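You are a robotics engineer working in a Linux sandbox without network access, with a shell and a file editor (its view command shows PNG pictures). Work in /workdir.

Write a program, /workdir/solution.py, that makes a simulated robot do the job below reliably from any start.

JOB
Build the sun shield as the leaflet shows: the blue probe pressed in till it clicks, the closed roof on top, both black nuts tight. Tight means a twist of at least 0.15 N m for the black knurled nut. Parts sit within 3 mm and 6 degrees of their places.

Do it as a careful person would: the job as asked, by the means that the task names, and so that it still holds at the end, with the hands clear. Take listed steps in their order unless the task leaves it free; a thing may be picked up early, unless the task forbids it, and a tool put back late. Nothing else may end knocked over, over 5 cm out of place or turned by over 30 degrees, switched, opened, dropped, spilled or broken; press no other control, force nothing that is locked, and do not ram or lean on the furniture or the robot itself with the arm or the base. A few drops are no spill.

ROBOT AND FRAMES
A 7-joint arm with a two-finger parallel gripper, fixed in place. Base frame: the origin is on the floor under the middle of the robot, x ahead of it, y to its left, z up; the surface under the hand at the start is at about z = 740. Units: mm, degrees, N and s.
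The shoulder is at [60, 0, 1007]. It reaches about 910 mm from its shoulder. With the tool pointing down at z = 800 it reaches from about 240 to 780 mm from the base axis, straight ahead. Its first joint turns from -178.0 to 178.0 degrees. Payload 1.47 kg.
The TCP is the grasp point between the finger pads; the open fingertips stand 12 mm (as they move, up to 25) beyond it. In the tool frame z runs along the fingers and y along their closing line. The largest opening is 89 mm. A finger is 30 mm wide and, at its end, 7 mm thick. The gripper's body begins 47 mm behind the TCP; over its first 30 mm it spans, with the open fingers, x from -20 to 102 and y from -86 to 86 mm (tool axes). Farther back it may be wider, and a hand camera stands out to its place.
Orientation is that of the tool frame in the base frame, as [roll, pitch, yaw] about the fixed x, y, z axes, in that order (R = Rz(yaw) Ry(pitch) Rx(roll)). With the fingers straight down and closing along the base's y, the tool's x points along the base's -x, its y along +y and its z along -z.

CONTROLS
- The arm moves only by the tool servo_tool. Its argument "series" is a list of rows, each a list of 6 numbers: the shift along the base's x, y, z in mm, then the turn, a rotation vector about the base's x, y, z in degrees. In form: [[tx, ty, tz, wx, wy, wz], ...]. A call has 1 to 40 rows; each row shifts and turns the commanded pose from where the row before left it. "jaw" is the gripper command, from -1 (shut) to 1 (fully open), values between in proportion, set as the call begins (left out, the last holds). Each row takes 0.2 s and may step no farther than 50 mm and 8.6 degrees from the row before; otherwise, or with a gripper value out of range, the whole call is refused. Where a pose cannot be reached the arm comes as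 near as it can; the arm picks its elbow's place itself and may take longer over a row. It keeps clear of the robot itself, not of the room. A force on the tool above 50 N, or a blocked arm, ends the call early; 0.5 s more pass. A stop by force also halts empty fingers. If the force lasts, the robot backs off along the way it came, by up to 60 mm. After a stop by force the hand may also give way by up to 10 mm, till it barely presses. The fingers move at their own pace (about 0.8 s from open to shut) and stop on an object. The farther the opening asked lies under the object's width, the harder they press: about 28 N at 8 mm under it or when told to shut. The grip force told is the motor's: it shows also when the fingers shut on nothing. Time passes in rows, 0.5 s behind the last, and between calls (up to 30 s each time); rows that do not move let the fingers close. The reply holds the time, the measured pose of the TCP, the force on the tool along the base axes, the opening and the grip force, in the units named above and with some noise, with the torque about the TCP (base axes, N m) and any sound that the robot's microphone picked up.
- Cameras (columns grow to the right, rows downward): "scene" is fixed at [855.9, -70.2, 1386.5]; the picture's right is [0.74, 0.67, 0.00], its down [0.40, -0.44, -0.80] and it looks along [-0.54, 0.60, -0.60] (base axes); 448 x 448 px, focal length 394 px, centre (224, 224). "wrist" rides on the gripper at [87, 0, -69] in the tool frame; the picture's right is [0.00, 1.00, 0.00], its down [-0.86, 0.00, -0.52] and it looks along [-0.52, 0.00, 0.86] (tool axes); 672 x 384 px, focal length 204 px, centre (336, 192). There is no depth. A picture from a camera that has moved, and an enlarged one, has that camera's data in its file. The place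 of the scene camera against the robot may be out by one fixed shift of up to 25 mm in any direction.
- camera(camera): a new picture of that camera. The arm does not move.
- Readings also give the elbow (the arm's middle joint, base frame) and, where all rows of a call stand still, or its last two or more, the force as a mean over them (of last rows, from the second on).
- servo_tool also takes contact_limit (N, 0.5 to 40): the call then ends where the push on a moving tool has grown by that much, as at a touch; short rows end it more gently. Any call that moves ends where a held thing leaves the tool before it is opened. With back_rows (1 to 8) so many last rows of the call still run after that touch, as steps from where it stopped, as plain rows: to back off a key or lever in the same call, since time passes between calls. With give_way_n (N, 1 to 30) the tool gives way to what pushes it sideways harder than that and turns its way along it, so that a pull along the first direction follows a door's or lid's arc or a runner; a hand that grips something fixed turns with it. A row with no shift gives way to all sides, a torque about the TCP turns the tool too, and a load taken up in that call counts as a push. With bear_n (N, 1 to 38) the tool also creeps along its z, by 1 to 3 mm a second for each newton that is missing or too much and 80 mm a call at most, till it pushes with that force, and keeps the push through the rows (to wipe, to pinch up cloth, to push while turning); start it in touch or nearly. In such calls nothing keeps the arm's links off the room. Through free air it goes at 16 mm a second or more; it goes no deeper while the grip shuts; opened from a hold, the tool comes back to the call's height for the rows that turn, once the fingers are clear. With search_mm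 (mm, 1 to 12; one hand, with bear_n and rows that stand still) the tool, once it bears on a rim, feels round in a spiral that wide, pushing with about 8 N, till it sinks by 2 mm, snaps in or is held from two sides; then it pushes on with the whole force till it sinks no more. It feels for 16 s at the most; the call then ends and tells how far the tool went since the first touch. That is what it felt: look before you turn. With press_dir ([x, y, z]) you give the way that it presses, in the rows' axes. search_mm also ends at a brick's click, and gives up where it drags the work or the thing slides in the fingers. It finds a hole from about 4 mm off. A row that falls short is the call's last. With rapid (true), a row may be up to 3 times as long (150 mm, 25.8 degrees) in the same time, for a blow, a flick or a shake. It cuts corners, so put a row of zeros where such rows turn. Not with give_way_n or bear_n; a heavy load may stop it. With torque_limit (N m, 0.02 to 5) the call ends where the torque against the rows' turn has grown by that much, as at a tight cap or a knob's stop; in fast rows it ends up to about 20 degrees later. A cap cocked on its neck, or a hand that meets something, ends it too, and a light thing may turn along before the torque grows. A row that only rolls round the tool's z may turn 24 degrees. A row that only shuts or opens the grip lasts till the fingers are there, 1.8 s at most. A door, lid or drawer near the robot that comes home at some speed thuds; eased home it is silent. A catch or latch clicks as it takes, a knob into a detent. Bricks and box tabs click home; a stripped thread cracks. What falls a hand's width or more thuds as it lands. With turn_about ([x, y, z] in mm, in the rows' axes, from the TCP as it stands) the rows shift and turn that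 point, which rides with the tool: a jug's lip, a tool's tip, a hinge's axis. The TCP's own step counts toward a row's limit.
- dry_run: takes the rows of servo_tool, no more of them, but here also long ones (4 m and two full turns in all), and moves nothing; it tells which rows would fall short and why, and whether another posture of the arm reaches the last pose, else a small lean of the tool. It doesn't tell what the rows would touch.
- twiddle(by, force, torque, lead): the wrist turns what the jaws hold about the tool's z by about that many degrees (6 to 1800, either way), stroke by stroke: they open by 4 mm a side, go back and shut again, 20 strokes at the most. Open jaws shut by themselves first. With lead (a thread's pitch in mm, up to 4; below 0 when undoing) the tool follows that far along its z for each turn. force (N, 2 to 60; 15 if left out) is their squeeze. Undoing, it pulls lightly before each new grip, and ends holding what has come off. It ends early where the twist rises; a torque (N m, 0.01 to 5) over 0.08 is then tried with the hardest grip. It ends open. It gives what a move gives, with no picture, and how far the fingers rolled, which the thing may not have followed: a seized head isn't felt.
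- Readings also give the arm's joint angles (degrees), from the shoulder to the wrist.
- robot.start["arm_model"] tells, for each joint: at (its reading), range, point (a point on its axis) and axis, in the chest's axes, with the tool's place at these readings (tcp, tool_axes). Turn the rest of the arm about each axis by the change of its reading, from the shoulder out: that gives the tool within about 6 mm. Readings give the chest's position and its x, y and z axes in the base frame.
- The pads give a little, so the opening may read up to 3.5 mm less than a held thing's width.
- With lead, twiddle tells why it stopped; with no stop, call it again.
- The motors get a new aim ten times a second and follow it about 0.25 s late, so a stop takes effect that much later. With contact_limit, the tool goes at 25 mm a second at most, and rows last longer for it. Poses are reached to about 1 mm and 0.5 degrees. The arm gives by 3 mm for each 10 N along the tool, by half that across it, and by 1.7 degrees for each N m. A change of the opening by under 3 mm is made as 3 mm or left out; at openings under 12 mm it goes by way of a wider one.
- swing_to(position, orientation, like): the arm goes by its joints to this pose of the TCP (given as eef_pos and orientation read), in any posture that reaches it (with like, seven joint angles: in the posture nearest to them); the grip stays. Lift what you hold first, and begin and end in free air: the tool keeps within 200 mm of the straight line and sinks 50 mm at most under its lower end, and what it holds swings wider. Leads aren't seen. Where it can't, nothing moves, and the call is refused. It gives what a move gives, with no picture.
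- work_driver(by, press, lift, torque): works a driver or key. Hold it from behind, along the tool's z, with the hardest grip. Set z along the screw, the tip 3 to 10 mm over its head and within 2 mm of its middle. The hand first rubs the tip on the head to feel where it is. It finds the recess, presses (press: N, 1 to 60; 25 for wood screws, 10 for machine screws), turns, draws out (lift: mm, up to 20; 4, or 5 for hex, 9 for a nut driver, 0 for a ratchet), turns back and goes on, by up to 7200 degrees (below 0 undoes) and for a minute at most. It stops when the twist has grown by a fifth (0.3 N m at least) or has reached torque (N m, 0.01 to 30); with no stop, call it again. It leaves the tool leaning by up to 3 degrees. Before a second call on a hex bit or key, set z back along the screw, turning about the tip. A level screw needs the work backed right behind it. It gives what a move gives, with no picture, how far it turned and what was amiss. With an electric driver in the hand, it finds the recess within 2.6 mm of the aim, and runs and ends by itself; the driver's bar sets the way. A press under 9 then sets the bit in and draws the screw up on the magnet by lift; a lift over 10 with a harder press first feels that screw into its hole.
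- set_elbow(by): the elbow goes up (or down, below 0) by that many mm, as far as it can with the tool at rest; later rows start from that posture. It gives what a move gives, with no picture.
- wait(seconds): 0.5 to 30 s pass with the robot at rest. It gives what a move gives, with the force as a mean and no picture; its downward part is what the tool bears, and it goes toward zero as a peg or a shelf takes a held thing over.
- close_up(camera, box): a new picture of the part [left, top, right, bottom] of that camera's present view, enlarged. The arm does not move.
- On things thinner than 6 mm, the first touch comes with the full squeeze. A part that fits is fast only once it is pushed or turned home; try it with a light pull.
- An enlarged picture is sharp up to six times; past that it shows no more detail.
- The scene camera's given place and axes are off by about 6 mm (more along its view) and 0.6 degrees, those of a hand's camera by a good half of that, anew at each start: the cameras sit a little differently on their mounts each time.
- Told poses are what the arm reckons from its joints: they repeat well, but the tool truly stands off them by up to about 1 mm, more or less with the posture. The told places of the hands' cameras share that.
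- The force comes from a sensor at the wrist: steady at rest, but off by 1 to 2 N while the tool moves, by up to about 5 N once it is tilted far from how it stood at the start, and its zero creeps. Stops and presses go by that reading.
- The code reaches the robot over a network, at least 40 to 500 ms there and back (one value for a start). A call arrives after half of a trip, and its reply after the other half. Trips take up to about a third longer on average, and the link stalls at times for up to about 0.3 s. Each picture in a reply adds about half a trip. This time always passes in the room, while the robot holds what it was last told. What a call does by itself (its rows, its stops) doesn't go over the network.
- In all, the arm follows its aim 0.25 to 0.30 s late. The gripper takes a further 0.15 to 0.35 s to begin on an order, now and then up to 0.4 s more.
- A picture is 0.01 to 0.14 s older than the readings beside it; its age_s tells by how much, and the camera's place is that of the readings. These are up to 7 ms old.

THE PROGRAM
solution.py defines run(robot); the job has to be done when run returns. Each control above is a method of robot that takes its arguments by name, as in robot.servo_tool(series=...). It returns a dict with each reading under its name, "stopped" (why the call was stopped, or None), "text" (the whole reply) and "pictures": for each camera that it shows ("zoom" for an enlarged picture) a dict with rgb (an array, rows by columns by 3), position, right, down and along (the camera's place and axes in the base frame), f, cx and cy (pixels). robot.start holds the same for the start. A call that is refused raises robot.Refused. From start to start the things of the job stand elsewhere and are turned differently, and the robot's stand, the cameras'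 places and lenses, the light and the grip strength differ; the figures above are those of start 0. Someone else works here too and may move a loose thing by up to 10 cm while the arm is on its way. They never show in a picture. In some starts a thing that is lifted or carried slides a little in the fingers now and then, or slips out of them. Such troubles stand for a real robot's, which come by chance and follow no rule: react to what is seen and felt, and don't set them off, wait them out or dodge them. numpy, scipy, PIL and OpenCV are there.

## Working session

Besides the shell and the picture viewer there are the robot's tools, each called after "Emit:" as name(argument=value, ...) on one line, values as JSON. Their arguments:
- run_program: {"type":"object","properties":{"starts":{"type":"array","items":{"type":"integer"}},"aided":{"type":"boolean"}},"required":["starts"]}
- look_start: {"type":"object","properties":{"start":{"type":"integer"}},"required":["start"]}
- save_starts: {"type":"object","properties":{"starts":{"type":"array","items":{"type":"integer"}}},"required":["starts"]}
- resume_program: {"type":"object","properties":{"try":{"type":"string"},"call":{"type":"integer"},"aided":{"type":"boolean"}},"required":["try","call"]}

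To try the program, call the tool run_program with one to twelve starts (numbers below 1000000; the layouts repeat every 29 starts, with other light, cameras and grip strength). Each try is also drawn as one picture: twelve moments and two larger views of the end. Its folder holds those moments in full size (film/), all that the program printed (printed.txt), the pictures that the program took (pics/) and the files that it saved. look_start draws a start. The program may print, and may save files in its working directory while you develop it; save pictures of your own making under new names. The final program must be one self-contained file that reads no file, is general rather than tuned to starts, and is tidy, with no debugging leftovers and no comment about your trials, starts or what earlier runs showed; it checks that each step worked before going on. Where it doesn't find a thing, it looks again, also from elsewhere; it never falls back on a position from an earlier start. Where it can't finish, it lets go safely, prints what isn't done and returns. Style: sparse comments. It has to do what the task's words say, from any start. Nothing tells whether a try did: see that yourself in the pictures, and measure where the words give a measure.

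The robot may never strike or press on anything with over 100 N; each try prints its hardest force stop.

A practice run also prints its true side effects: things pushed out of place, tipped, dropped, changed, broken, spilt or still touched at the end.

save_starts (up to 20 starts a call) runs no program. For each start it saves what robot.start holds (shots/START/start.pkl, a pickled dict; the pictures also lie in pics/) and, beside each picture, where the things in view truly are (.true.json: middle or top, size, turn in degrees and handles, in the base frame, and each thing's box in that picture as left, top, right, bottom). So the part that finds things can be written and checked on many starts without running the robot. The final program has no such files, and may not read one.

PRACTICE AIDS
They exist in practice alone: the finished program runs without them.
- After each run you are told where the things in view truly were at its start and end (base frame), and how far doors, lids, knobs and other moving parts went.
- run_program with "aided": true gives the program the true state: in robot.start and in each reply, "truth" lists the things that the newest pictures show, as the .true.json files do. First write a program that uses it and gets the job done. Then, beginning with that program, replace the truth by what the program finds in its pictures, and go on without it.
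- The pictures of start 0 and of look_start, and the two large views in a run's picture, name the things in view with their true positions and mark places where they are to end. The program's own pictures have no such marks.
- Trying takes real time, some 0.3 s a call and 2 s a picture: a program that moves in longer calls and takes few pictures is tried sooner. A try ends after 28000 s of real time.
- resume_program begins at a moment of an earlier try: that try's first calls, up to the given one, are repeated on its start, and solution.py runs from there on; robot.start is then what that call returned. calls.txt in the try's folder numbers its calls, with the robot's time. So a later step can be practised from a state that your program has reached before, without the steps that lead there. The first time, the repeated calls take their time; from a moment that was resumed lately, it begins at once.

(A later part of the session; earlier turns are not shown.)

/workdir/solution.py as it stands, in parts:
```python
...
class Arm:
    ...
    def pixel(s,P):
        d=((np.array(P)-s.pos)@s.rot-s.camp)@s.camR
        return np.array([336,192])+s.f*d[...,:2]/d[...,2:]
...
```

View /workdir/pics/a.png

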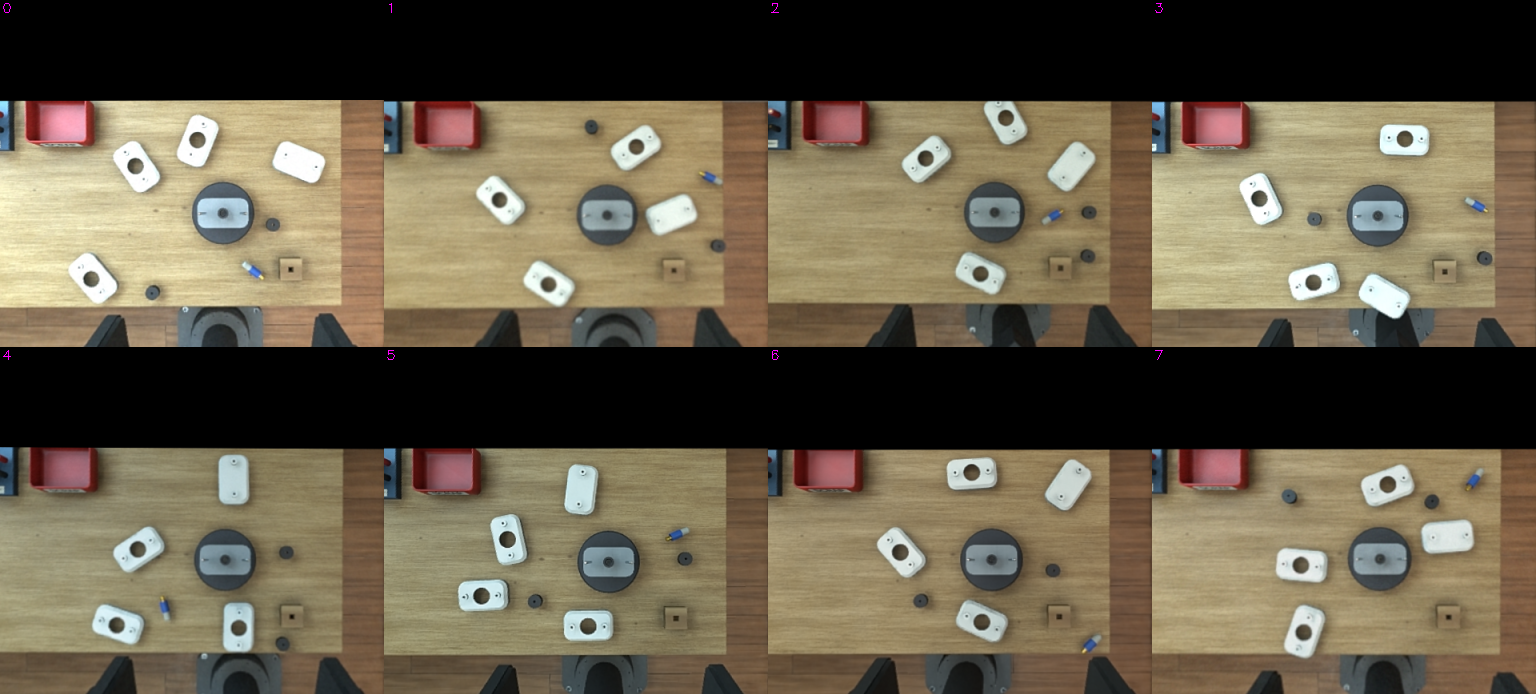

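```bash
cd /workdir; mkdir -p src; cat > src/10_head.py <<'EOF'
"""Builds the sun shield: probe, three louvre rings, roof and two nuts."""
from collections import namedtuple

import cv2
import numpy as np
from scipy.ndimage import gaussian_filter1d, map_coordinates
from scipy.optimize import least_squares
from scipy.spatial.transform import Rotation

X, Y, Z = np.eye(3)

# Part dimensions in mm; heights are above the bench.
BASE_R, BASE_H = 58.0, 14.0
PLATE_H, SOCKET_H, ROD_H = 46.0, 57.0, 130.0
ROD_X = 30.0
SHELL_H = 18.0
NUT_R, NUT_H = 11.5, 14.0
PROBE_R = 7.5


class Retry(Exception):
    """This attempt at a step failed, and the step may be tried again."""


class GiveUp(Exception):
    """The job cannot be finished."""


def unit(v):
    return v / np.linalg.norm(v, axis=-1, keepdims=True)


def wrap(a):
    return (a + 180) % 360 - 180


def bearing(v):
    return np.degrees(np.arctan2(v[1], v[0]))


def heading(a):
    return np.array([np.cos(np.radians(a)), np.sin(np.radians(a)), 0.0])


def rot(w):
    return Rotation.from_rotvec(w, degrees=True).as_matrix()


def rotvec(R):
    return Rotation.from_matrix(R).as_rotvec(degrees=True)


def attitude(head, tilt=0.0):
    """Fingers down, camera towards `head`; a positive tilt swings the fingers that way too."""
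    return Rotation.from_euler('ZYX', [head, -tilt, 180], degrees=True).as_matrix()


def tip_reach(opening):
    """How far the fingertips stand beyond the TCP; they swing on 55 mm links."""
    return np.sqrt(55.0 ** 2 - (opening / 2 - 9.0) ** 2) - 30.05


class Pose:
    def __init__(self, p, R=np.eye(3)):
        self.p, self.R = np.array(p, float), R

    def __call__(self, points):
        return np.asarray(points, float) @ self.R.T + self.p

    def __matmul__(self, other):
        return Pose(self(other.p), self.R @ other.R)

    def inv(self):
        return Pose(-self.p @ self.R, self.R.T)

    def shifted(self, d):
        return Pose(self.p + d, self.R)

    def nudged(self, x):
        return self @ Pose(x[:3], rot(x[3:]))

    @property
    def yaw(self):
        return bearing(self.R[:, 0])


def flat(p, yaw):
    return Pose(p, rot(yaw * Z))


EOF
cat > src/20_view.py <<'EOF'
class View:
    """A picture, its camera's pose, and colour maps that tell the parts from the wood."""

    def __init__(self, picture, cam):
        self.cam, self.f = cam, picture['f']
        self.centre = np.array([picture['cx'], picture['cy']]) - 0.5
        self.rgb = picture['rgb'].astype(np.float32)
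        r, g, b = np.moveaxis(self.rgb, 2, 0)
        self.channels = {'light': b, 'dark': -r, 'blue': b - r, 'grey': 2 * (b - g)}

    def pixels(self, points, cam=None):
        cam = cam or self.cam
        d = (points - cam.p) @ cam.R
        return self.centre + self.f * d[..., :2] / np.maximum(d[..., 2:], 1.0)

    def inside(self, q, margin=3):
        h, w = self.rgb.shape[:2]
        return (q[..., 0] > margin) & (q[..., 0] < w - 1 - margin) & (q[..., 1] > margin) & (q[..., 1] < h - 1 - margin)

    def sample(self, image, points):
        q = self.pixels(points).astype(np.float32)
        return cv2.remap(image, q[..., 0], q[..., 1], cv2.INTER_LINEAR)

    def classes(self):
        """Soft masks, stacked in the order of WOOD, WHITE, DARK, BLUE."""
        r, g, b = np.moveaxis(cv2.GaussianBlur(self.rgb, (0, 0), 0.7) + 6, 2, 0)
        yellow, red = np.log(g / b), np.log(r / g)
        bench = (yellow > 0.12) & (red < 0.17) & (g > 70)
        tone, level = (np.median(yellow[bench]), np.median(g[bench])) if bench.mean() > 0.01 else (0.22, 160)

        def ramp(v, lo, hi):
            return np.clip((v - lo) / (hi - lo), 0, 1)

        wood = ramp(yellow, tone - 0.17, tone - 0.09)
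        blue = ramp(np.log(b / r), 0.45, 0.7) * ramp(-yellow, 0.2, 0.35)
        white = (1 - wood) * ramp(b / min(level, 215), 0.7, 0.95) * (1 - blue)
        dark = (1 - wood) * ramp(g / level, 0.85, 0.65) * (1 - blue)
        return np.dstack([wood, white, dark, blue]).astype(np.float32)


WOOD, WHITE, DARK, BLUE = range(4)


class TopMap:
    """A view's colour classes, projected on the level plane through `centre`."""

    def __init__(self, view, centre, radius, cell=1.5):
        self.centre, self.cell = np.array(centre, float), cell
        axis = np.arange(-radius, radius + cell / 2, cell)
        self.points = np.dstack([*np.meshgrid(axis, axis), np.zeros((len(axis),) * 2)]) + self.centre
        self.seen = view.inside(view.pixels(self.points), 0)
        self.maps = view.sample(view.classes(), self.points) * self.seen[..., None]

    def mean(self, layer, region, size, yaw=0):
        """Mean of a class over region(x, y), for the region laid at every cell."""
        axis = np.arange(-int(size / self.cell), int(size / self.cell) + 1) * self.cell
        x, y = np.meshgrid(axis, axis)
        c, s, _ = heading(yaw)
        kernel = region(c * x + s * y, c * y - s * x).astype(np.float32)
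        return cv2.filter2D(self.maps[..., layer], -1, kernel / kernel.sum(), borderType=cv2.BORDER_CONSTANT)

    def band(self, layer, inner, outer):
        return self.mean(layer, lambda x, y: (np.hypot(x, y) >= inner) & (np.hypot(x, y) <= outer), outer)

    def peaks(self, score, floor, apart):
        score = score.copy()
        while score.max() > floor:
            cell = np.unravel_index(score.argmax(), score.shape)
            yield cell, self.points[cell], score[cell]
            score[np.linalg.norm(self.points - self.points[cell], axis=2) < apart] = -1


def box_distance(x, y, a, b, r):
    """Signed distance from a rectangle of half sides a, b with corners of radius r."""
    u, v = np.abs(x) - a + r, np.abs(y) - b + r
    return np.hypot(np.maximum(u, 0), np.maximum(v, 0)) + np.minimum(np.maximum(u, v), 0) - r


Part = namedtuple('Part', 'kind pose score')


def spot_stands(view, centre, radius):
    top = TopMap(view, centre + BASE_H * Z, radius, 3.0)
    score = np.minimum(top.band(DARK, 35, 55) + 0.25, top.band(WOOD, 63, 74) + 0.1) - top.band(WOOD, 0, 52)
    for _, p, s in top.peaks(score, 0.55, 100):
        plate = TopMap(view, p + (PLATE_H - BASE_H) * Z, 60)
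        middle = (len(plate.points) // 2,) * 2
        fits = {yaw: plate.mean(DARK, lambda x, y: abs(box_distance(x, y, 43, 25, 12) - 6) < 4, 55, yaw)[middle]
                - plate.mean(DARK, lambda x, y: abs(box_distance(x, y, 43, 25, 12) + 6) < 4, 55, yaw)[middle]
                for yaw in range(-90, 90, 5)}
        yield Part('stand', flat(p - BASE_H * Z, max(fits, key=fits.get)), s)


def spot_shells(view, centre, radius):
    top = TopMap(view, centre + 10 * Z, radius, 2.0)

    def body(x, y):
        return (box_distance(x, y, 46, 28, 14) < -2) & (np.hypot(x, y) > 19)

    def border(x, y):
        return abs(box_distance(x, y, 46, 28, 14) - 6) < 3

    yaws = np.arange(-90, 90, 5)
    scores = np.array([top.mean(WHITE, body, 56, a) - top.mean(WHITE, border, 64, a) for a in yaws])
    closed = top.band(WHITE, 0, 9)
    for cell, p, s in top.peaks(scores.max(0), 0.62, 50):
        yaw = yaws[scores[(slice(None), *cell)].argmax()]
        yield Part('roof' if closed[cell] > 0.6 else 'ring', flat(p - 10 * Z, yaw), s)


def spot_nuts(view, centre, radius):
    top = TopMap(view, centre + 9 * Z, radius, 1.0)
    score = top.band(DARK, 3, 11) - top.band(DARK, 16, 21) - 2 * top.band(BLUE, 0, 21)
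    score[top.band(WOOD, 16, 24) < 0.35] = 0
    for _, p, s in top.peaks(score, 0.5, 20):
        yield Part('nut', flat(p - 9 * Z, 0), s)


def spot_probes(view, centre, radius):
    """The probe's frame lies in the middle of its blue body, with z towards the grey cap."""
    top = TopMap(view, centre + PROBE_R * Z, radius, 1.0)
    score = top.band(BLUE, 0, 8) - 2 * top.band(BLUE, 17, 26)
    score[top.band(WOOD, 14, 30) < 0.3] = 0
    for _, p, s in top.peaks(score, 0.45, 30):
        near = TopMap(view, p, 36, 1.0)
        middle = (len(near.points) // 2,) * 2
        fits = {yaw: 1.5 * near.mean(BLUE, lambda x, y: (abs(x) < 10) & (abs(y) < 7), 14, yaw)[middle]
                - near.mean(WOOD, lambda x, y: (abs(x - 18) < 6) & (abs(y) < 5), 26, yaw)[middle]
                + near.mean(WOOD, lambda x, y: (abs(x + 17) < 5) & (abs(y) < 7), 26, yaw)[middle] / 2
                for yaw in range(-180, 180, 6)}
        yield Part('probe', Pose(p, rot(max(fits, key=fits.get) * Z) @ rot(90 * Y)), s)


EOF
cat > t_spot.py <<'EOF'
import pickle,glob,time,sys
exec(open('src/10_head.py').read()+open('src/20_view.py').read())
np.set_printoptions(precision=1,suppress=True,linewidth=170)
def told(pic): return Pose(pic['position'],Rotation.from_matrix(np.c_[pic['right'],pic['down'],pic['along']]).as_matrix())
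for f in sorted(glob.glob('runs/00[67]_*/log.pkl')):
    L=pickle.load(open(f,'rb')); T=[t for l in L for t in l['truth']]
    S=np.array([t for t in T if t['name']=='shield stand'][0]['centre']); S[2]=740
    o=f[9:16]
    for l in L[:3]:
        v=View(l['pic'],told(l['pic']))
        o+=' |'+' '.join('%s %d %.2f'%(p.pose.p[:2]-S[:2],p.pose.yaw,p.score) for p in spot_stands(v,np.r_[v.cam.p[:2],740],600))
    print(o); o='     '
    t0=time.time()
    for fn in (spot_shells,spot_nuts,spot_probes):
        for p in fn(v,S,380):
            c=[t for t in T if p.kind in t['name']]; t=min(c,key=lambda t:np.linalg.norm(t['centre'][:2]-p.pose.p[:2]))
            e=np.linalg.norm(t['centre'][:2]-p.pose.p[:2])
            da=wrap(2*(p.pose.yaw-t['yaw']))/2 if p.kind in('ring','roof') else wrap(bearing(p.pose.R[:,2])-t['yaw']) if p.kind=='probe' else 0
            o+=' %s %.0f/%.0f/%.2f'%(p.kind,e,da,p.score)
    print(o,round(time.time()-t0,1))
EOF
python3 t_spot.py
```

```text
start0/ |[-1.6  3.3] -45 0.99 [-637.6 -152.7] 15 0.64 [-172.6 -269.7] -70 0.63 [-670.6 -395.7] 45 0.56 |[-0.5  1.9] -45 0.95 [-96.5 334.9] -75 0.70 [-201.5 -118.1] 15 0.68 [ -63.5 -346.1] 80 0.64 [-387.5  -13.1] 15 0.62 [-204.5  421.9] -85 0.56 |[-1.8  3.9] -45 0.95 [-139.8 -173.1] 75 0.69 [ -46.8 -341.1] 80 0.65 [-202.8  423.9] 45 0.62 [-94.8 336.9] 45 0.62 [-334.8  -23.1] 80 0.62
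      roof 4/2/1.00 ring 4/3/1.00 ring 3/1/1.00 ring 1/0/0.99 ring 143/-67/0.99 nut 2/0/0.99 nut 3/0/0.98 nut 139/0/0.62 nut 70/0/0.62 nut 93/0/0.61 nut 122/0/0.61 nut 91/0/0.53 nut 357/0/0.52 nut 388/0/0.51 probe 2/-2/0.90 1.3
start8/ |[-14.2   3.3] -40 0.94 [-662.2 -242.7] 45 0.65 [-218.2 -266.7] -55 0.63 |[-5.3 -1.1] -45 0.96 [ -59.3 -406.1] 80 0.65 [-380.3  -94.1] 9 0.64 |[-3.5  0.7] -45 0.96 [-96.5 327.7] 45 0.65 [ -42.5 -332.3] 80 0.64 [-135.5 -194.3] 19 0.63 [-201.5  414.7] -85 0.62 [-339.5  -38.3] 9 0.55
      ring 6/1/1.00 ring 5/1/0.99 ring 143/-34/0.99 roof 5/-2/0.99 ring 1/-2/0.99 roof 509/-67/0.62 nut 5/0/0.99 nut 4/0/0.98 nut 373/0/0.86 nut 132/0/0.62 nut 210/0/0.62 nut 190/0/0.61 nut 395/0/0.61 nut 142/0/0.61 nut 234/0/0.59 nut 133/0/0.51 nut 268/0/0.51 probe 7/-1/0.83 1.3
start30 |[ 6.3 -4. ] -45 1.03 [ -23.7 -583. ] 59 0.65 [-188.7 -139. ] -9 0.58 [  27.3 -343. ] 59 0.57 |[ 5.4 -1. ] -45 0.94 [-81.6 329. ] -45 0.83 [ 110.4 -319. ] 85 0.66 [-168.6  422. ] -25 0.60 [-231.6  -37. ] 0 0.58 |[ 4.5 -0.1] -45 0.98 [ -16.5 -315.1] 35 0.66 [-82.5 329.9] 45 0.65 [-322.5  -48.1] 9 0.62 [-187.5  413.9] 45 0.60
      ring 6/0/1.00 roof 1/0/1.00 ring 8/1/1.00 ring 124/26/0.98 ring 5/1/0.91 roof 593/-5/0.66 nut 4/0/0.96 nut 4/0/0.96 nut 587/0/0.84 nut 155/0/0.61 nut 155/0/0.61 nut 204/0/0.61 nut 207/0/0.61 nut 363/0/0.56 nut 126/0/0.54 nut 443/0/0.53 nut 231/0/0.50 probe 8/1/0.86 1.4
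start31 |[ 0.9 -1.5] -45 1.02 [ -11.1 -283.5] -65 0.66 [345.9 -28.5] 15 0.59 |[-1.5 -6.7] -45 0.94 [-97.5 329.3] -45 0.89 [ 100.5 -345.7] 85 0.66 [-184.5  419.3] -35 0.64 [-259.5  -54.7] 35 0.61 |[ 0.5 -4.6] -45 0.96 [-95.5 331.4] -80 0.69 [ -26.5 -337.6] -9 0.67 [-344.5  -61.6] 9 0.64 [-197.5  415.4] 35 0.63 [-122.5 -124.6] -75 0.59
      ring 4/0/1.00 roof 3/0/1.00 ring 5/1/1.00 ring 4/-3/0.99 ring 153/2/0.99 nut 4/0/1.00 nut 5/0/1.00 nut 308/0/0.69 nut 153/0/0.61 nut 155/0/0.61 nut 103/0/0.61 nut 102/0/0.60 nut 147/0/0.54 nut 210/0/0.52 probe 8/3/0.92 1.4
start33 |[ 5.9 -1.2] -45 0.96 [ -63.1 -535.2] -89 0.64 [-378.1 -175.2] -5 0.63 |[ 4.5 -2.1] -45 0.95 [  19.5 -419.1] -89 0.65 [ -79.5 -242.1] 75 0.64 [-88.5 339.9] -45 0.63 [-310.5  -95.1] -5 0.61 [-193.5  420.9] -85 0.60 |[1.8 0.6] -45 0.95 [ -37.2 -341.4] 80 0.66 [-88.2 333.6] 45 0.63 [-193.2  420.6] 40 0.61 [-337.2  -32.4] 9 0.60 [-163.2 -155.4] 5 0.57
      roof 1/-1/1.00 ring 3/1/1.00 ring 131/-89/0.99 ring 3/1/0.99 ring 4/-1/0.98 nut 2/0/0.98 nut 1/0/0.97 nut 102/0/0.61 nut 150/0/0.61 nut 92/0/0.61 nut 145/0/0.61 nut 529/0/0.58 nut 351/0/0.56 nut 304/0/0.56 nut 92/0/0.51 nut 186/0/0.51 probe 4/0/0.89 1.4
start34 |[ 0.2 -0.8] -45 0.97 [-200.8  419.2] -85 0.70 [-92.8 329.2] 45 0.67 [-101.8 -453.8] 70 0.65 [-401.8  -84.8] -19 0.64 |[-2.1 -0.8] -45 0.97 [-89.1 326.2] -75 0.80 [ -14.1 -303.8] 85 0.66 [-356.1    2.2] 5 0.62 [-173.1 -141.8] 45 0.56 |[-1.5 -2.5] -45 0.96 [ -31.5 -329.5] 80 0.66 [-94.5 333.5] 45 0.66 [-139.5 -170.5] 85 0.65 [-199.5  420.5] 45 0.62 [-352.5  -47.5] 9 0.61
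      ring 3/2/1.00 ring 123/-1/1.00 roof 4/2/1.00 ring 3/-1/1.00 ring 3/3/0.99 roof 627/-43/0.86 nut 3/0/1.00 nut 3/0/0.99 nut 329/0/0.71 nut 120/0/0.61 nut 157/0/0.61 nut 126/0/0.61 nut 260/0/0.60 nut 117/0/0.60 nut 210/0/0.54 nut 143/0/0.54 probe 2/3/0.92 1.4
start35 |[3.4 5.4] -45 0.98 [-86.6 338.4] 45 0.76 [-200.6 -492.6] 55 0.64 [-311.6  -27.6] -25 0.64 [-332.6 -153.6] -9 0.57 [-335.6 -387.6] 9 0.55 |[-3.4  4.8] -45 1.02 [-87.4 334.8] -45 0.93 [ -69.4 -223.2] 85 0.67 [-420.4   88.8] 19 0.64 [-213.4  -82.2] -80 0.56 |[-1.2  4.1] -45 0.96 [-166.2 -145.9] 65 0.67 [ -22.2 -319.9] 85 0.65 [-94.2 340.1] 50 0.63 [-199.2  427.1] 40 0.59 [-328.2  -10.9] 85 0.56
      ring 3/-1/1.00 ring 3/-1/1.00 ring 4/1/1.00 roof 3/0/1.00 ring 118/24/0.98 nut 4/0/1.00 nut 1/0/0.99 nut 107/0/0.62 nut 91/0/0.60 nut 155/0/0.60 nut 110/0/0.60 nut 187/0/0.52 nut 200/0/0.51 nut 111/0/0.51 nut 137/0/0.51 probe 2/1/0.92 1.4
start36 |[1.1 2.5] -40 0.96 [-118.9 -642.5] 45 0.65 [-277.9 -138.5] -19 0.61 [-229.9 -264.5] 9 0.57 [-229.9 -501.5] 5 0.56 |[ 4.9 -4.7] -45 0.92 [-85.1 334.3] -70 0.82 [  43.9 -379.7] 85 0.66 [-175.1  439.3] -15 0.64 [-337.1  -43.7] 35 0.59 [-133.1 -178.7] 35 0.56 |[ 4.4 -0.9] -45 0.91 [ -19.6 -366.9] -89 0.67 [-367.6  -54.9] 25 0.64 [-163.6 -141.9] -9 0.62 [-196.6  428.1] 35 0.59 [-85.6 338.1] 35 0.59
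      ring 8/0/0.99 roof 8/0/0.99 ring 4/0/0.98 ring 1/-1/0.98 ring 133/-20/0.96 nut 7/0/1.00 nut 12/0/0.99 nut 429/0/0.67 nut 153/0/0.61 nut 87/0/0.61 nut 183/0/0.60 nut 132/0/0.60 nut 294/0/0.54 nut 335/0/0.53 probe 12/4/0.91 1.4
start39 |[-2.9  4.7] -40 1.01 [ -83.9 -223.3] -59 0.64 [-548.9 -142.3] 29 0.64 |[-1.9  3.6] -45 0.90 [-91.9 333.6] -45 0.85 [  46.1 -305.4] 80 0.65 [-283.9    6.6] -9 0.62 |[0.3 1.9] -45 0.95 [ -44.7 -337.1] 80 0.65 [-341.7  -40.1] 9 0.64 [-92.7 331.9] 45 0.62 [-197.7  418.9] 45 0.60
      roof 3/-1/1.00 ring 2/1/1.00 ring 2/-1/1.00 ring 130/43/1.00 ring 4/-2/1.00 roof 628/54/0.63 nut 3/0/0.98 nut 2/0/0.97 nut 122/0/0.62 nut 164/0/0.62 nut 90/0/0.61 nut 141/0/0.61 nut 231/0/0.53 nut 483/0/0.53 nut 387/0/0.52 nut 249/0/0.51 nut 522/0/0.50 probe 2/-2/0.87 1.5
start40 |[4.1 8.3] -45 0.94 [ -79.9 -399.7] 75 0.65 [-409.9  -45.7] 5 0.62 [-85.9 344.3] 45 0.58 [-196.9  428.3] 35 0.57 [-139.9  -99.7] -29 0.55 |[1.2 7. ] -45 0.95 [-85.8 337. ] -80 0.85 [   4.2 -281. ] 85 0.66 [-340.8   34. ] 15 0.61 |[3.5 6. ] -45 0.94 [ -17.5 -315. ] 85 0.66 [-338.5  -21. ] 5 0.61 [-143.5  -90. ] 9 0.60 [-86.5 342. ] 40 0.59 [-197.5  429. ] 45 0.56
      roof 6/1/1.00 ring 9/1/0.99 ring 159/0/0.99 ring 8/-1/0.98 ring 7/0/0.98 roof 574/11/0.76 nut 8/0/0.99 nut 5/0/0.98 nut 123/0/0.62 nut 100/0/0.61 nut 168/0/0.61 nut 154/0/0.60 nut 164/0/0.53 nut 164/0/0.53 nut 298/0/0.51 probe 7/3/0.87 1.4
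```

```bash
cd /workdir; python3 - <<'EOF'
s=open('src/20_view.py').read()
s=s.replace("dark = (1 - wood) * ramp(g / level, 0.85, 0.65) * (1 - blue)","dark = (1 - wood) * ramp(g / level, 0.85, 0.65) * ramp(red, 0.35, 0.2) * (1 - blue)")
s=s.replace("top.peaks(score, 0.55, 100)","top.peaks(score, 0.75, 100)").replace("top.peaks(scores.max(0), 0.62, 50)","top.peaks(scores.max(0), 0.72, 50)").replace("top.peaks(score, 0.5, 20)","top.peaks(score, 0.64, 20)")
open('src/20_view.py','w').write(s)
EOF
cat > src/30_fit.py <<'EOF'
# A shape maps the camera's place, in the part's frame, to the edges that show from there.
# Across an edge, its channel falls in the direction of the normal.
Edge = namedtuple('Edge', 'points tangents normals channel')


def circle(radius, z, count=40, x=0.0):
    a = (np.arange(count) + 0.5) * 2 * np.pi / count
    normals = np.c_[np.cos(a), np.sin(a), 0 * a]
    return radius * normals + [x, 0, z], np.cross(Z, normals), normals


def line(start, end, normal, count):
    start, end = np.array(start, float), np.array(end, float)
    return np.linspace(start, end, count), np.tile(unit(end - start), (count, 1)), np.tile(normal, (count, 1))


def sides(a, b, corner, z):
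    """The straight parts of a rounded rectangle."""
    lines = [line([corner - a, s * b, z], [a - corner, s * b, z], s * Y, 24) for s in (1, -1)]
    lines += [line([s * a, corner - b, z], [s * a, b - corner, z], s * X, 14) for s in (1, -1)]
    return [np.vstack(column) for column in zip(*lines)]


def rim(curve, upper, lower, eye, channel):
    """Where a curve is outline; the faces that meet in it slope up by `upper` and `lower` degrees."""
    points, tangents, out = curve
    a, b = (out * np.cos(np.radians(s)) + Z * np.sin(np.radians(s)) for s in (upper, lower))
    keep = (np.sum((eye - points) * a, 1) > 0) != (np.sum((eye - points) * b, 1) > 0)
    return Edge(points[keep], tangents[keep], (a + b)[keep], channel)


def flanks(radius, low, high, eye, channel, count=14):
    spread = np.degrees(np.arccos(min(1.0, radius / max(np.hypot(eye[0], eye[1]), 1e-6))))
    normals = [heading(bearing(eye) + s * spread) for s in (1, -1)]
    return [Edge(*line(radius * n + low * Z, radius * n + high * Z, n, count), channel) for n in normals]


def far_side(edge, eye):
    keep = np.sum((eye - edge.points) * np.cross(edge.tangents, Z), 1) < 0
    return Edge(edge.points[keep], edge.tangents[keep], edge.normals[keep], edge.channel)


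def base_shape(eye):
    return [rim(circle(BASE_R - 0.15, BASE_H, 120), 50, 0, eye, 'dark')]


def stand_shape(eye):
    return base_shape(eye) + [rim(sides(43.1, 25.1, 15, PLATE_H), 90, 0, eye, 'light'),
                              rim(circle(8.95, SOCKET_H), 90, 0, eye, 'dark'),
                              rim(circle(8.95, PLATE_H), 0, -90, eye, 'dark')]


def finger_shape(opening):
    tip, half = tip_reach(opening), opening / 2
    edges = [line([14, s * (half + 2.5), tip - 0.9], [14, s * (half + 5), tip - 0.9], Z, 12) for s in (1, -1)]
    edges += [line([15, s * (half + 7.3), tip - 8], [15, s * (half + 7.3), tip - 4], s * Y, 12) for s in (1, -1)]
    return lambda eye: [Edge(*e, 'dark') for e in edges]


def shell_shape(kind):
    def shape(eye):
        edges = [rim(sides(46, 28, 15, 8.5), 45, 0, eye, 'light'),
                 rim(sides(42, 24, 12, 13.0), 90, 45, eye, 'light'),
                 rim(sides(46, 28, 15, 0.0), 0, -90, eye, 'grey')]
        for x in (ROD_X, -ROD_X):
            points, tangents, out = circle(2.4, SHELL_H, 28, x)
            edges.append(Edge(points, tangents, -out, 'light'))
        return edges
    return shape


def nut_shape(eye):
    points, tangents, out = circle(2.0, NUT_H, 20)
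    return [rim(circle(NUT_R, NUT_H, 60), 90, 0, eye, 'dark'),
            rim(circle(NUT_R, 0, 60), 0, -90, eye, 'dark'),
            Edge(points, tangents, -out, 'light')]


def probe_shape(eye):
    return (flanks(PROBE_R, -9, 8, eye, 'blue') + flanks(6.3, 14, 22, eye, 'blue', 10)
            + [rim(circle(PROBE_R, -10.5), 0, -90, eye, 'blue'),
               rim(circle(4.5, 27), 90, 30, eye, 'blue')])


def trace_edge(view, cam, pose, edge, reach):
    """Finds an edge within `reach` mm; gives model points, found pixels and normals in mm per pixel."""
    points = pose(edge.points)
    at = view.pixels(points, cam)
    along = view.pixels(pose(edge.points + 0.01 * edge.tangents), cam) - at + 1e-9
    along = unit(along)
    across = np.c_[along[:, 1], -along[:, 0]]
    across *= np.sign(np.sum((view.pixels(pose(edge.points + 0.01 * edge.normals), cam) - at) * across, 1))[:, None]
    scale = view.f / np.maximum((points - cam.p) @ cam.R[:, 2], 20)
    span = max(3, int(reach * np.median(scale)))
    steps = np.arange(-span - 2, span + 2.1, 0.5)
    profile = 0
    for offset in (-1.5, 0, 1.5):
        q = (at + offset * along)[:, None] + steps[:, None] * across[:, None]
        profile = profile + map_coordinates(view.channels[edge.channel], [q[..., 1], q[..., 0]],
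                                            order=1, mode='nearest') / 3
    fall = -2 * gaussian_filter1d(profile, 2.0, axis=1, order=1, mode='nearest')
    i = np.argmax((fall * np.exp(-0.5 * (steps / span) ** 2))[:, 4:-4], 1) + 4
    row = np.arange(len(at))
    for _ in range(2):
        i = np.clip(i + (fall[row, i + 1] > fall[row, i]) - (fall[row, i - 1] > fall[row, i]), 2, len(steps) - 3)
    before, peak, after = fall[row, i - 1], fall[row, i], fall[row, i + 1]
    found = at + (steps[i] + 0.25 * (before - after) / np.minimum(before - 2 * peak + after, -1e-6))[:, None] * across
    good = (peak > 2) & (peak >= before) & (peak >= after) & view.inside(found)
    return edge.points[good], found[good], (across / scale[:, None])[good]


def adjust(scene, slack, reaches):
    """Fits the unknowns x of scene(x), a list of (view, camera, pose, shape), to the pictures' edges.

    `slack` is how far each unknown may be expected to stray. Gives x and the share of edges that match.
    """
    slack = np.array(slack, float)
    x = np.zeros(len(slack))
    for reach in reaches:
        traces, total = [], 0
        for view, cam, pose, shape in scene(x):
            edges = [e for e in shape(pose.inv()(cam.p)) if len(e.points)]
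            total += sum(len(e.points) for e in edges)
            traces.append([np.vstack(c) for c in zip(*(trace_edge(view, cam, pose, e, reach) for e in edges))])

        def misses(x):
            return np.concatenate([np.sum((view.pixels(pose(points), cam) - found) * across, 1)
                                   for (view, cam, pose, _), (points, found, across) in zip(scene(x), traces)])

        soft = max(reach / 5, 0.15)

        def cost(x):
            miss = misses(x)
            return np.r_[np.sign(miss) * soft * np.sqrt(np.log1p((miss / soft) ** 2)), 0.5 * x / slack]

        x = least_squares(cost, x, x_scale=slack, max_nfev=15).x
    return x, np.sum(np.abs(misses(x)) < 0.45) / total


def fit(view, shape, pose, slack, reaches=(5, 2.5, 1.2, 0.7)):
    x, match = adjust(lambda x: [(view, view.cam, pose.nudged(x), shape)], slack, reaches)
    return pose.nudged(x), match


EOF
cat > src/40_arm.py <<'EOF'
class Arm:
    """Checked moves, with a model of the joints to choose postures."""

    def __init__(self, robot):
        self.robot = robot
        model = robot.start['arm_model']
        chest = np.array(robot.start['chest position'])
        self.zero = np.array(model['at'])
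        self.low, self.high = np.array(model['range']).T
        self.points, self.axes = np.array(model['point']) + chest, unit(np.array(model['axis']))
        self.home = Pose(np.array(model['tcp']) + chest, Rotation.from_matrix(np.array(model['tool_axes']).T).as_matrix())
        self.read(robot.start)
        self.aim = self.tool

    def read(self, reply):
        self.reply = reply
        self.tool = Pose(reply['eef_pos'], Rotation.from_euler('xyz', reply['orientation'], degrees=True).as_matrix())
        self.force = np.array(reply.get('mean force', reply['ft_force']))
        self.width = reply['grip_width']
        return reply

    def forward(self, angles):
        chain, joints = Pose(np.zeros(3)), []
        for R, point in zip(rot(self.axes * (angles - self.zero)[:, None]), self.points):
            joints.append(chain(point))
            chain = chain @ Pose(point - R @ point, R)
        return chain @ self.home, np.array(joints)

    def posture(self, goal):
        """Joint angles for a pose with the elbow up, or None if it is out of reach."""
        side = bearing(goal(-200 * Z) - self.points[0])
        lean = np.degrees(np.arcsin(goal.R[:, 2] @ heading(side)))
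        roll = wrap(side - bearing(goal.R[:, 1]) - 90)
        seed = [side, 20, 0, 100, 0, np.clip(60 - 2 * lean, -70, 110), np.clip(roll, -155, 155)]

        def error(angles):
            tool = self.forward(angles)[0]
            return np.r_[tool.p - goal.p, 3 * rotvec(tool.R @ goal.R.T), 0.01 * angles[2]]

        best = least_squares(error, seed, bounds=(self.low + 6, self.high - 6), max_nfev=40)
        return best.x if np.linalg.norm(best.fun[:6]) < 0.5 and abs(best.x[2]) < 45 else None

    def swing(self, goal):
        angles = self.posture(goal)
        if angles is None:
            raise Retry('a pose is out of reach')
        orientation = Rotation.from_matrix(goal.R).as_euler('xyz', degrees=True)
        self.read(self.robot.swing_to(position=goal.p.tolist(), orientation=orientation.tolist(), like=angles.tolist()))
        self.arrived(goal, 'the arm was stopped on its way')

    def arrived(self, goal, complaint=None):
        off = np.linalg.norm(self.tool.p - goal.p)
        there = not self.reply['stopped'] and off < 6 and np.linalg.norm(rotvec(self.tool.R @ goal.R.T)) < 3
        self.aim = goal if there else self.tool
        if complaint and not there:
            raise Retry(complaint)
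        return there

    def rows(self, goal, step):
        shift, turn = goal.p - self.aim.p, rotvec(goal.R @ self.aim.R.T)
        count = int(np.clip(np.ceil(max(np.linalg.norm(shift) / step, np.linalg.norm(turn) / 7)), 1, 40))
        return [(np.r_[shift, turn] / count).tolist()] * count

    def move(self, goal, step=30):
        self.read(self.robot.servo_tool(series=self.rows(goal, step)))
        self.arrived(goal, 'a move fell short')

    def feel(self, goal, limit, step=5, **options):
        """Moves until something is touched; tells whether the goal was reached freely."""
        self.read(self.robot.servo_tool(series=self.rows(goal, step), contact_limit=limit, **options))
        return self.arrived(goal)

    def settle(self, goal, tolerance=0.4):
        """Moves in free air and takes out what the joints' sticking leaves over."""
        self.move(goal)
        for _ in range(4):
            miss = goal.p - self.tool.p
            if np.linalg.norm(miss[:2]) < tolerance and abs(miss[2]) < 1:
                break
            self.move(goal.shifted([0, 0, 4]))
            self.aim = self.aim.shifted(-0.7 * miss)
            self.move(goal)

    def hold_still(self, rows=3, **options):
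        return self.read(self.robot.servo_tool(series=[[0.0] * 6] * rows, **options))

    def jaws(self, opening):
        self.hold_still(1, jaw=float(np.clip(opening / 44.5 - 1, -1, 1)))


class Eye:
    """The hand camera, with its true place on the tool."""

    def __init__(self, robot, arm):
        self.robot, self.arm = robot, arm
        picture = robot.start['pictures']['wrist']
        self.told_mount = arm.tool.inv() @ self.told(picture)
        self.mount = self.told_mount
        self.f, self.size = picture['f'], np.array(picture['rgb'].shape[1::-1])

    @staticmethod
    def told(picture):
        axes = np.c_[picture['right'], picture['down'], picture['along']]
        return Pose(picture['position'], Rotation.from_matrix(axes).as_matrix())

    def view(self, picture):
        tool = self.told(picture) @ self.told_mount.inv()
        view = View(picture, tool @ self.mount)
        view.tool = tool
        return view

    def wide(self):
        return self.view(self.robot.camera(camera='wrist')['pictures']['wrist'])

    def close(self, centre, radius):
        """An enlarged picture of the ball round `centre`."""
        d = (self.arm.tool @ self.mount).inv()(centre)
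        depth = max(d[2], 30)
        half = self.f * radius * np.hypot(depth, d[1]) / depth ** 2
        box = self.size * np.clip(2 * half / self.size[1], 1 / 6, 1)
        corner = np.clip(self.size / 2 + self.f * d[:2] / depth - box / 2, 0, self.size - box)
        reply = self.robot.close_up(camera='wrist', box=np.r_[corner, corner + box].tolist())
        return self.view(reply['pictures']['zoom'])

    def facing(self, target, R, distance, slant):
        """The tool pose that sees `target` on a ray `slant` degrees off the tool's z."""
        ray = np.array([-np.sin(np.radians(slant)), 0, np.cos(np.radians(slant))])
        return Pose(target - R @ (self.mount.p + distance * ray), R)


EOF
cat > src/50_job.py <<'EOF'
class Job:
    def __init__(self, robot):
        self.robot = robot
        self.arm = Arm(robot)
        self.eye = Eye(robot, self.arm)
        self.bench = 740.0
        self.stand = None

    def on_bench(self, p, height=0.0):
        return np.array([p[0], p[1], self.bench + height])

    def rise(self):
        if self.arm.tool.p[2] < self.bench + SAFE_H - 3:
            self.arm.move(Pose(self.on_bench(self.arm.aim.p, SAFE_H), self.arm.aim.R), 40)

    def travel(self, goal):
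        """Goes to a pose by way of the safe height."""
        self.rise()
        above = Pose(np.r_[goal.p[:2], max(goal.p[2], self.bench + SAFE_H)], goal.R)
        self.arm.swing(above)
        if above.p[2] > goal.p[2]:
            self.arm.move(goal, 40)

    def find_stand(self):
        side = bearing(self.arm.tool.p)
        for offset in (0, -35, 35, -70, 70):
            self.travel(Pose(self.on_bench(450 * heading(side + offset), 360), attitude(side + offset, 15)))
            view = self.eye.wide()
            for guess in spot_stands(view, self.on_bench(view.cam.p), 600):
                if np.linalg.norm(guess.pose.p[:2]) < 800 and self.calibrate(guess.pose.p):
                    return
        raise GiveUp('the stand was not found')

    def calibrate(self, place):
        """Finds the stand and the camera's true mounting together, from views all round."""
        arm, eye = self.arm, self.eye
        side = bearing(place)
        self.travel(eye.facing(place, attitude(side), 300, 5))
        stand = next(spot_stands(eye.close(place, 130), place, 90), None)
        if stand is None:
            return False
        stand = stand.pose
        out, left = heading(side), heading(side + 90)
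        over = stand(185 * Z) - 40 * out
        views, fingers = [], []
        arm.jaws(20)
        for shift, turn, tilt in ((0, 0, 0), (-90 * left, 0, 0), (-40 * left, -90, 0), (70 * out, -125, 0),
                                  (70 * out, 125, 0), (40 * left, 90, 0), (90 * left, 0, 0), (-50 * out, 0, 20)):
            self.travel(Pose(over + shift, attitude(side + turn, tilt)))
            views.append(eye.close(stand(30 * Z), 62))
            if abs(turn) >= 90:
                view = eye.close(arm.tool([12, 0, 20]), 14)
                behind = view.sample(view.classes(), view.tool([[[14, y, 32] for y in range(-24, 25, 4)]]))
                if behind[..., DARK].mean() < 0.1:
                    fingers.append((view, finger_shape(arm.width)))

        def scene(x):
            mount, pose = eye.told_mount.nudged(x[:6]), stand.nudged(np.r_[x[6:9], 0, 0, x[9]])
            return ([(v, v.tool @ mount, pose, stand_shape) for v in views]
                    + [(v, v.tool @ mount, v.tool, shape) for v, shape in fingers])

        x, match = adjust(scene, [3, 3, 5, 0.2, 0.2, 0.2, 20, 20, 20, 10], (10, 7, 4, 2, 1.2, 0.8))
        self.note('calibrate', x, match, len(fingers))
        if match < 0.55:
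            return False
        eye.mount = eye.told_mount.nudged(x[:6])
        self.stand = stand.nudged(np.r_[x[6:9], 0, 0, x[9]])
        self.bench = self.stand.p[2]
        self.note('stand', self.stand.p, self.stand.yaw)
        return True

    def note(self, *a):
        print(self.arm.reply['t'], *a)

EOF
sed -i 's/^PROBE_R = 7.5/PROBE_R = 7.5\nSAFE_H = 205.0/' src/10_head.py
cat > dev.py <<'EOF'


# ---- development harness ----
import pickle
np.set_printoptions(precision=2,suppress=True,linewidth=200)
SKIP=('t','eef_pos','orientation','ft_force','wrist_torque','grip_width','finger_force','joint angles','elbow','chest position','chest axes',"joints allow a turn about the tool's z of",'mean force')
class Spy:
    def __init__(s,robot):
        s._r=robot; s.start=robot.start; s.Refused=robot.Refused; s.log=[]; s.state=robot.start; s.n=0; s.out=open('trace.txt','w'); s.truth=robot.start.get('truth'); s.job=None
    def __getattr__(s,name):
        def call(**kw):
            import sys
            r=getattr(s._r,name)(**kw); s.n+=1
            fr=sys._getframe(1); st=[]
            while fr and len(st)<4: st.append(fr.f_code.co_name); fr=fr.f_back
            if r.get('truth') is not None: s.truth=r['truth']
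            if 'eef_pos' in r:
                s.state=r; extra=[l for l in r['text'].split('\n') if l.split(':')[0] not in SKIP]
                o={k:(np.round(v,2).tolist() if not isinstance(v,(str,bool)) else v) for k,v in kw.items() if k not in('series','position','orientation','like')}
                print(s.n,r['t'],name[:5],'<'.join(st[:3]),o or '',r['eef_pos'],r['orientation'],'F',r.get('mean force',r['ft_force']),r['wrist_torque'],'w',r['grip_width'],r['finger_force'],np.round(r['joint angles']).astype(int),extra or '',file=s.out,flush=True)
            for k,p in r['pictures'].items():
                m=s.job.eye.mount if s.job else None
                s.log.append(dict(n=s.n,tag='%d %s'%(s.n,st[2] if st[1] in('close','wide') else st[1]),pic=p,state={k:v for k,v in s.state.items() if k!='pictures'},truth=r.get('truth'),mount=m and (m.p,m.R),told=m and (s.job.eye.told_mount.p,s.job.eye.told_mount.R)))
                print(s.n,'   pic',len(s.log)-1,'<'.join(st[:3]),file=s.out,flush=True)
            return r
        return call
    def save(s): pickle.dump(s.log,open('log.pkl','wb'))
EOF
cat > exp.py <<'EOF'
def run(robot):
    spy=Spy(robot); job=Job(spy); spy.job=job; arm,eye=job.arm,job.eye
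    try:
        job.find_stand()
        S=job.stand; side=bearing(S.p)
        job.travel(eye.facing(S.p,attitude(side,16),420,16)); v=eye.wide()
        parts=[p for fn in (spot_shells,spot_nuts,spot_probes) for p in fn(v,S.p,330) if np.linalg.norm((p.pose.p-S.p)[:2])>60]
        print([(p.kind,p.pose.p,round(p.score,2)) for p in parts])
        arm.jaws(89)
        for kind,rad in (('ring',55),('roof',55),('nut',20),('probe',32)):
            P=[p for p in parts if p.kind==kind][0].pose
            for dh,sl in ((0,0),(90,25),(-90,35)):
                g=eye.facing(P.p,attitude(bearing(P.p)+dh),190,sl)
                if np.linalg.norm((g.p-S.p)[:2])<150: g=eye.facing(P.p,attitude(bearing(P.p)+dh),240/np.cos(np.radians(sl)),sl)
                job.travel(g); eye.close(P.p+5*Z,rad); spy.log[-1]['tag']=kind; spy.log[-1]['guess']=(P.p,P.R)
        spy.log[0]['stand']=(S.p,S.R)
    finally:
        spy.save()
EOF
cat > mk.sh <<'EOF'
cat src/[1-8]*.py dev.py ${1:-exp.py} > solution.py; python3 -c "compile(open('solution.py').read(),'s','exec')"
EOF
sh mk.sh
```

```text
(no output)
```

Emit:
run_program(starts=[3,8], aided=true)

```text
start 3: the program crashed; ended at 70 s after 60 calls; force stops 0; side effects: none; picture: runs/008_start3/film.png
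truly, at the start (base frame, mm): white louvre ring middle [265.0, 482.0, 749.0], turned -65.0 degrees; white louvre ring middle [357.0, 550.0, 749.0], turned -41.0 degrees; white louvre ring middle [453.0, 593.0, 749.0], turned 117.0 degrees; white shield roof middle [634.0, 423.0, 749.0], turned -164.0 degrees; blue air probe middle [428.0, 283.0, 747.0], turned 40.0 degrees; black knurled nut middle [387.0, 356.0, 747.0], turned -77.0 degrees; black knurled nut middle [586.0, 538.0, 747.0], turned 85.0 degrees; wooden probe holder middle [468.0, 260.0, 747.0], turned -45.0 degrees; shield stand middle [454.0, 423.0, 805.0], turned -45.0 degrees
truly, at the end (base frame, mm): white louvre ring middle [265.0, 482.0, 749.0], turned -65.0 degrees; white louvre ring middle [357.0, 550.0, 749.0], turned -41.0 degrees; white louvre ring middle [453.0, 593.0, 749.0], turned 117.0 degrees; white shield roof middle [634.0, 423.0, 749.0], turned -164.0 degrees; blue air probe middle [428.0, 283.0, 747.0], turned 40.0 degrees; black knurled nut middle [387.0, 356.0, 747.0], turned -77.0 degrees; black knurled nut middle [586.0, 538.0, 747.0], turned 85.0 degrees; shield stand middle [454.0, 423.0, 805.0], turned -45.0 degrees; wooden probe holder middle [468.0, 260.0, 747.0], turned -45.0 degrees; shield leaflet middle [696.0, 683.0, 873.0], turned -51.0 degrees
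42.5 calibrate [ 0.92  0.51  5.31  0.46  0.28 -0.54 -1.41  1.92  1.19 -0.02] 0.845625 3
42.5 stand [454.36 422.55 741.19] -45.015592622233626
[('ring', array([358.36, 550.55, 741.19]), np.float32(1.0)), ('roof', array([634.36, 422.55, 741.19]), np.float32(1.0)), ('ring', array([266.36, 482.55, 741.19]), np.float32(0.99)), ('ring', array([454.36, 592.55, 741.19]), np.float32(0.99)), ('nut', array([588.36, 538.55, 741.19]), np.float32(0.99)), ('nut', array([388.36, 355.55, 741.19]), np.float32(0.97)), ('probe', array([425.36, 279.55, 748.69]), np.float32(0.9))]
Traceback (most recent call last):
  File "solution.py", line 614, in run
    job.travel(g); eye.close(P.p+5*Z,rad); spy.log[-1]['tag']=kind; spy.log[-1]['guess']=(P.p,P.R)
    ~~~~~~~~~~^^^
  File "solution.py", line 518, in travel
    self.arm.swing(above)
    ~~~~~~~~~~~~~~^^^^^^^
  File "solution.py", line 414, in swing
    raise Retry('a pose is out of reach')
<run_path>.Retry: a pose is out of reach

start 8: the program crashed; ended at 52 s after 48 calls; force stops 0; side effects: none; picture: runs/008_start8/film.png
truly, at the start (base frame, mm): white louvre ring middle [283.0, 480.0, 749.0], turned -78.0 degrees; white louvre ring middle [584.0, 545.0, 749.0], turned 169.0 degrees; white louvre ring middle [331.0, 658.0, 749.0], turned 89.0 degrees; white shield roof middle [541.0, 407.0, 749.0], turned 157.0 degrees; blue air probe middle [644.0, 403.0, 747.0], turned -71.0 degrees; black knurled nut middle [552.0, 633.0, 747.0], turned -87.0 degrees; black knurled nut middle [561.0, 302.0, 747.0], turned 7.0 degrees
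truly, at the end (base frame, mm): white louvre ring middle [283.0, 480.0, 749.0], turned -78.0 degrees; white louvre ring middle [584.0, 545.0, 749.0], turned 169.0 degrees; white louvre ring middle [331.0, 658.0, 749.0], turned 89.0 degrees; white shield roof middle [541.0, 407.0, 749.0], turned 157.0 degrees; blue air probe middle [644.0, 403.0, 747.0], turned -71.0 degrees; black knurled nut middle [552.0, 633.0, 747.0], turned -87.0 degrees; black knurled nut middle [561.0, 302.0, 747.0], turned 7.0 degrees; shield stand middle [454.0, 494.0, 805.0], turned -45.0 degrees; wooden probe holder middle [468.0, 331.0, 747.0], turned -45.0 degrees; shield leaflet middle [688.0, 747.0, 873.0], turned -41.0 degrees; scrap tray middle [364.0, 824.0, 754.0], turned -45.0 degrees
42.0 calibrate [ 0.13  1.13 -6.59  0.17  0.19  0.24  3.01  2.84  0.81  0.14] 0.8612531969309463 3
42.0 stand [453.43 493.98 740.81] -44.86166169103007
[('ring', array([581.43, 545.98, 740.81]), np.float32(1.0)), ('roof', array([539.43, 407.98, 740.81]), np.float32(0.99)), ('ring', array([331.43, 657.98, 740.81]), np.float32(0.99)), ('ring', array([283.43, 479.98, 740.81]), np.float32(0.98)), ('nut', array([561.43, 299.98, 740.81]), np.float32(0.99)), ('nut', array([551.43, 633.98, 740.81]), np.float32(0.99)), ('probe', array([643.43, 404.98, 748.31]), np.float32(0.81))]
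Traceback (most recent call last):
  File "solution.py", line 614, in run
    job.travel(g); eye.close(P.p+5*Z,rad); spy.log[-1]['tag']=kind; spy.log[-1]['guess']=(P.p,P.R)
    ~~~~~~~~~~^^^
  File "solution.py", line 518, in travel
    self.arm.swing(above)
    ~~~~~~~~~~~~~~^^^^^^^
  File "solution.py", line 414, in swing
    raise Retry('a pose is out of reach')
<run_path>.Retry: a pose is out of reach
```

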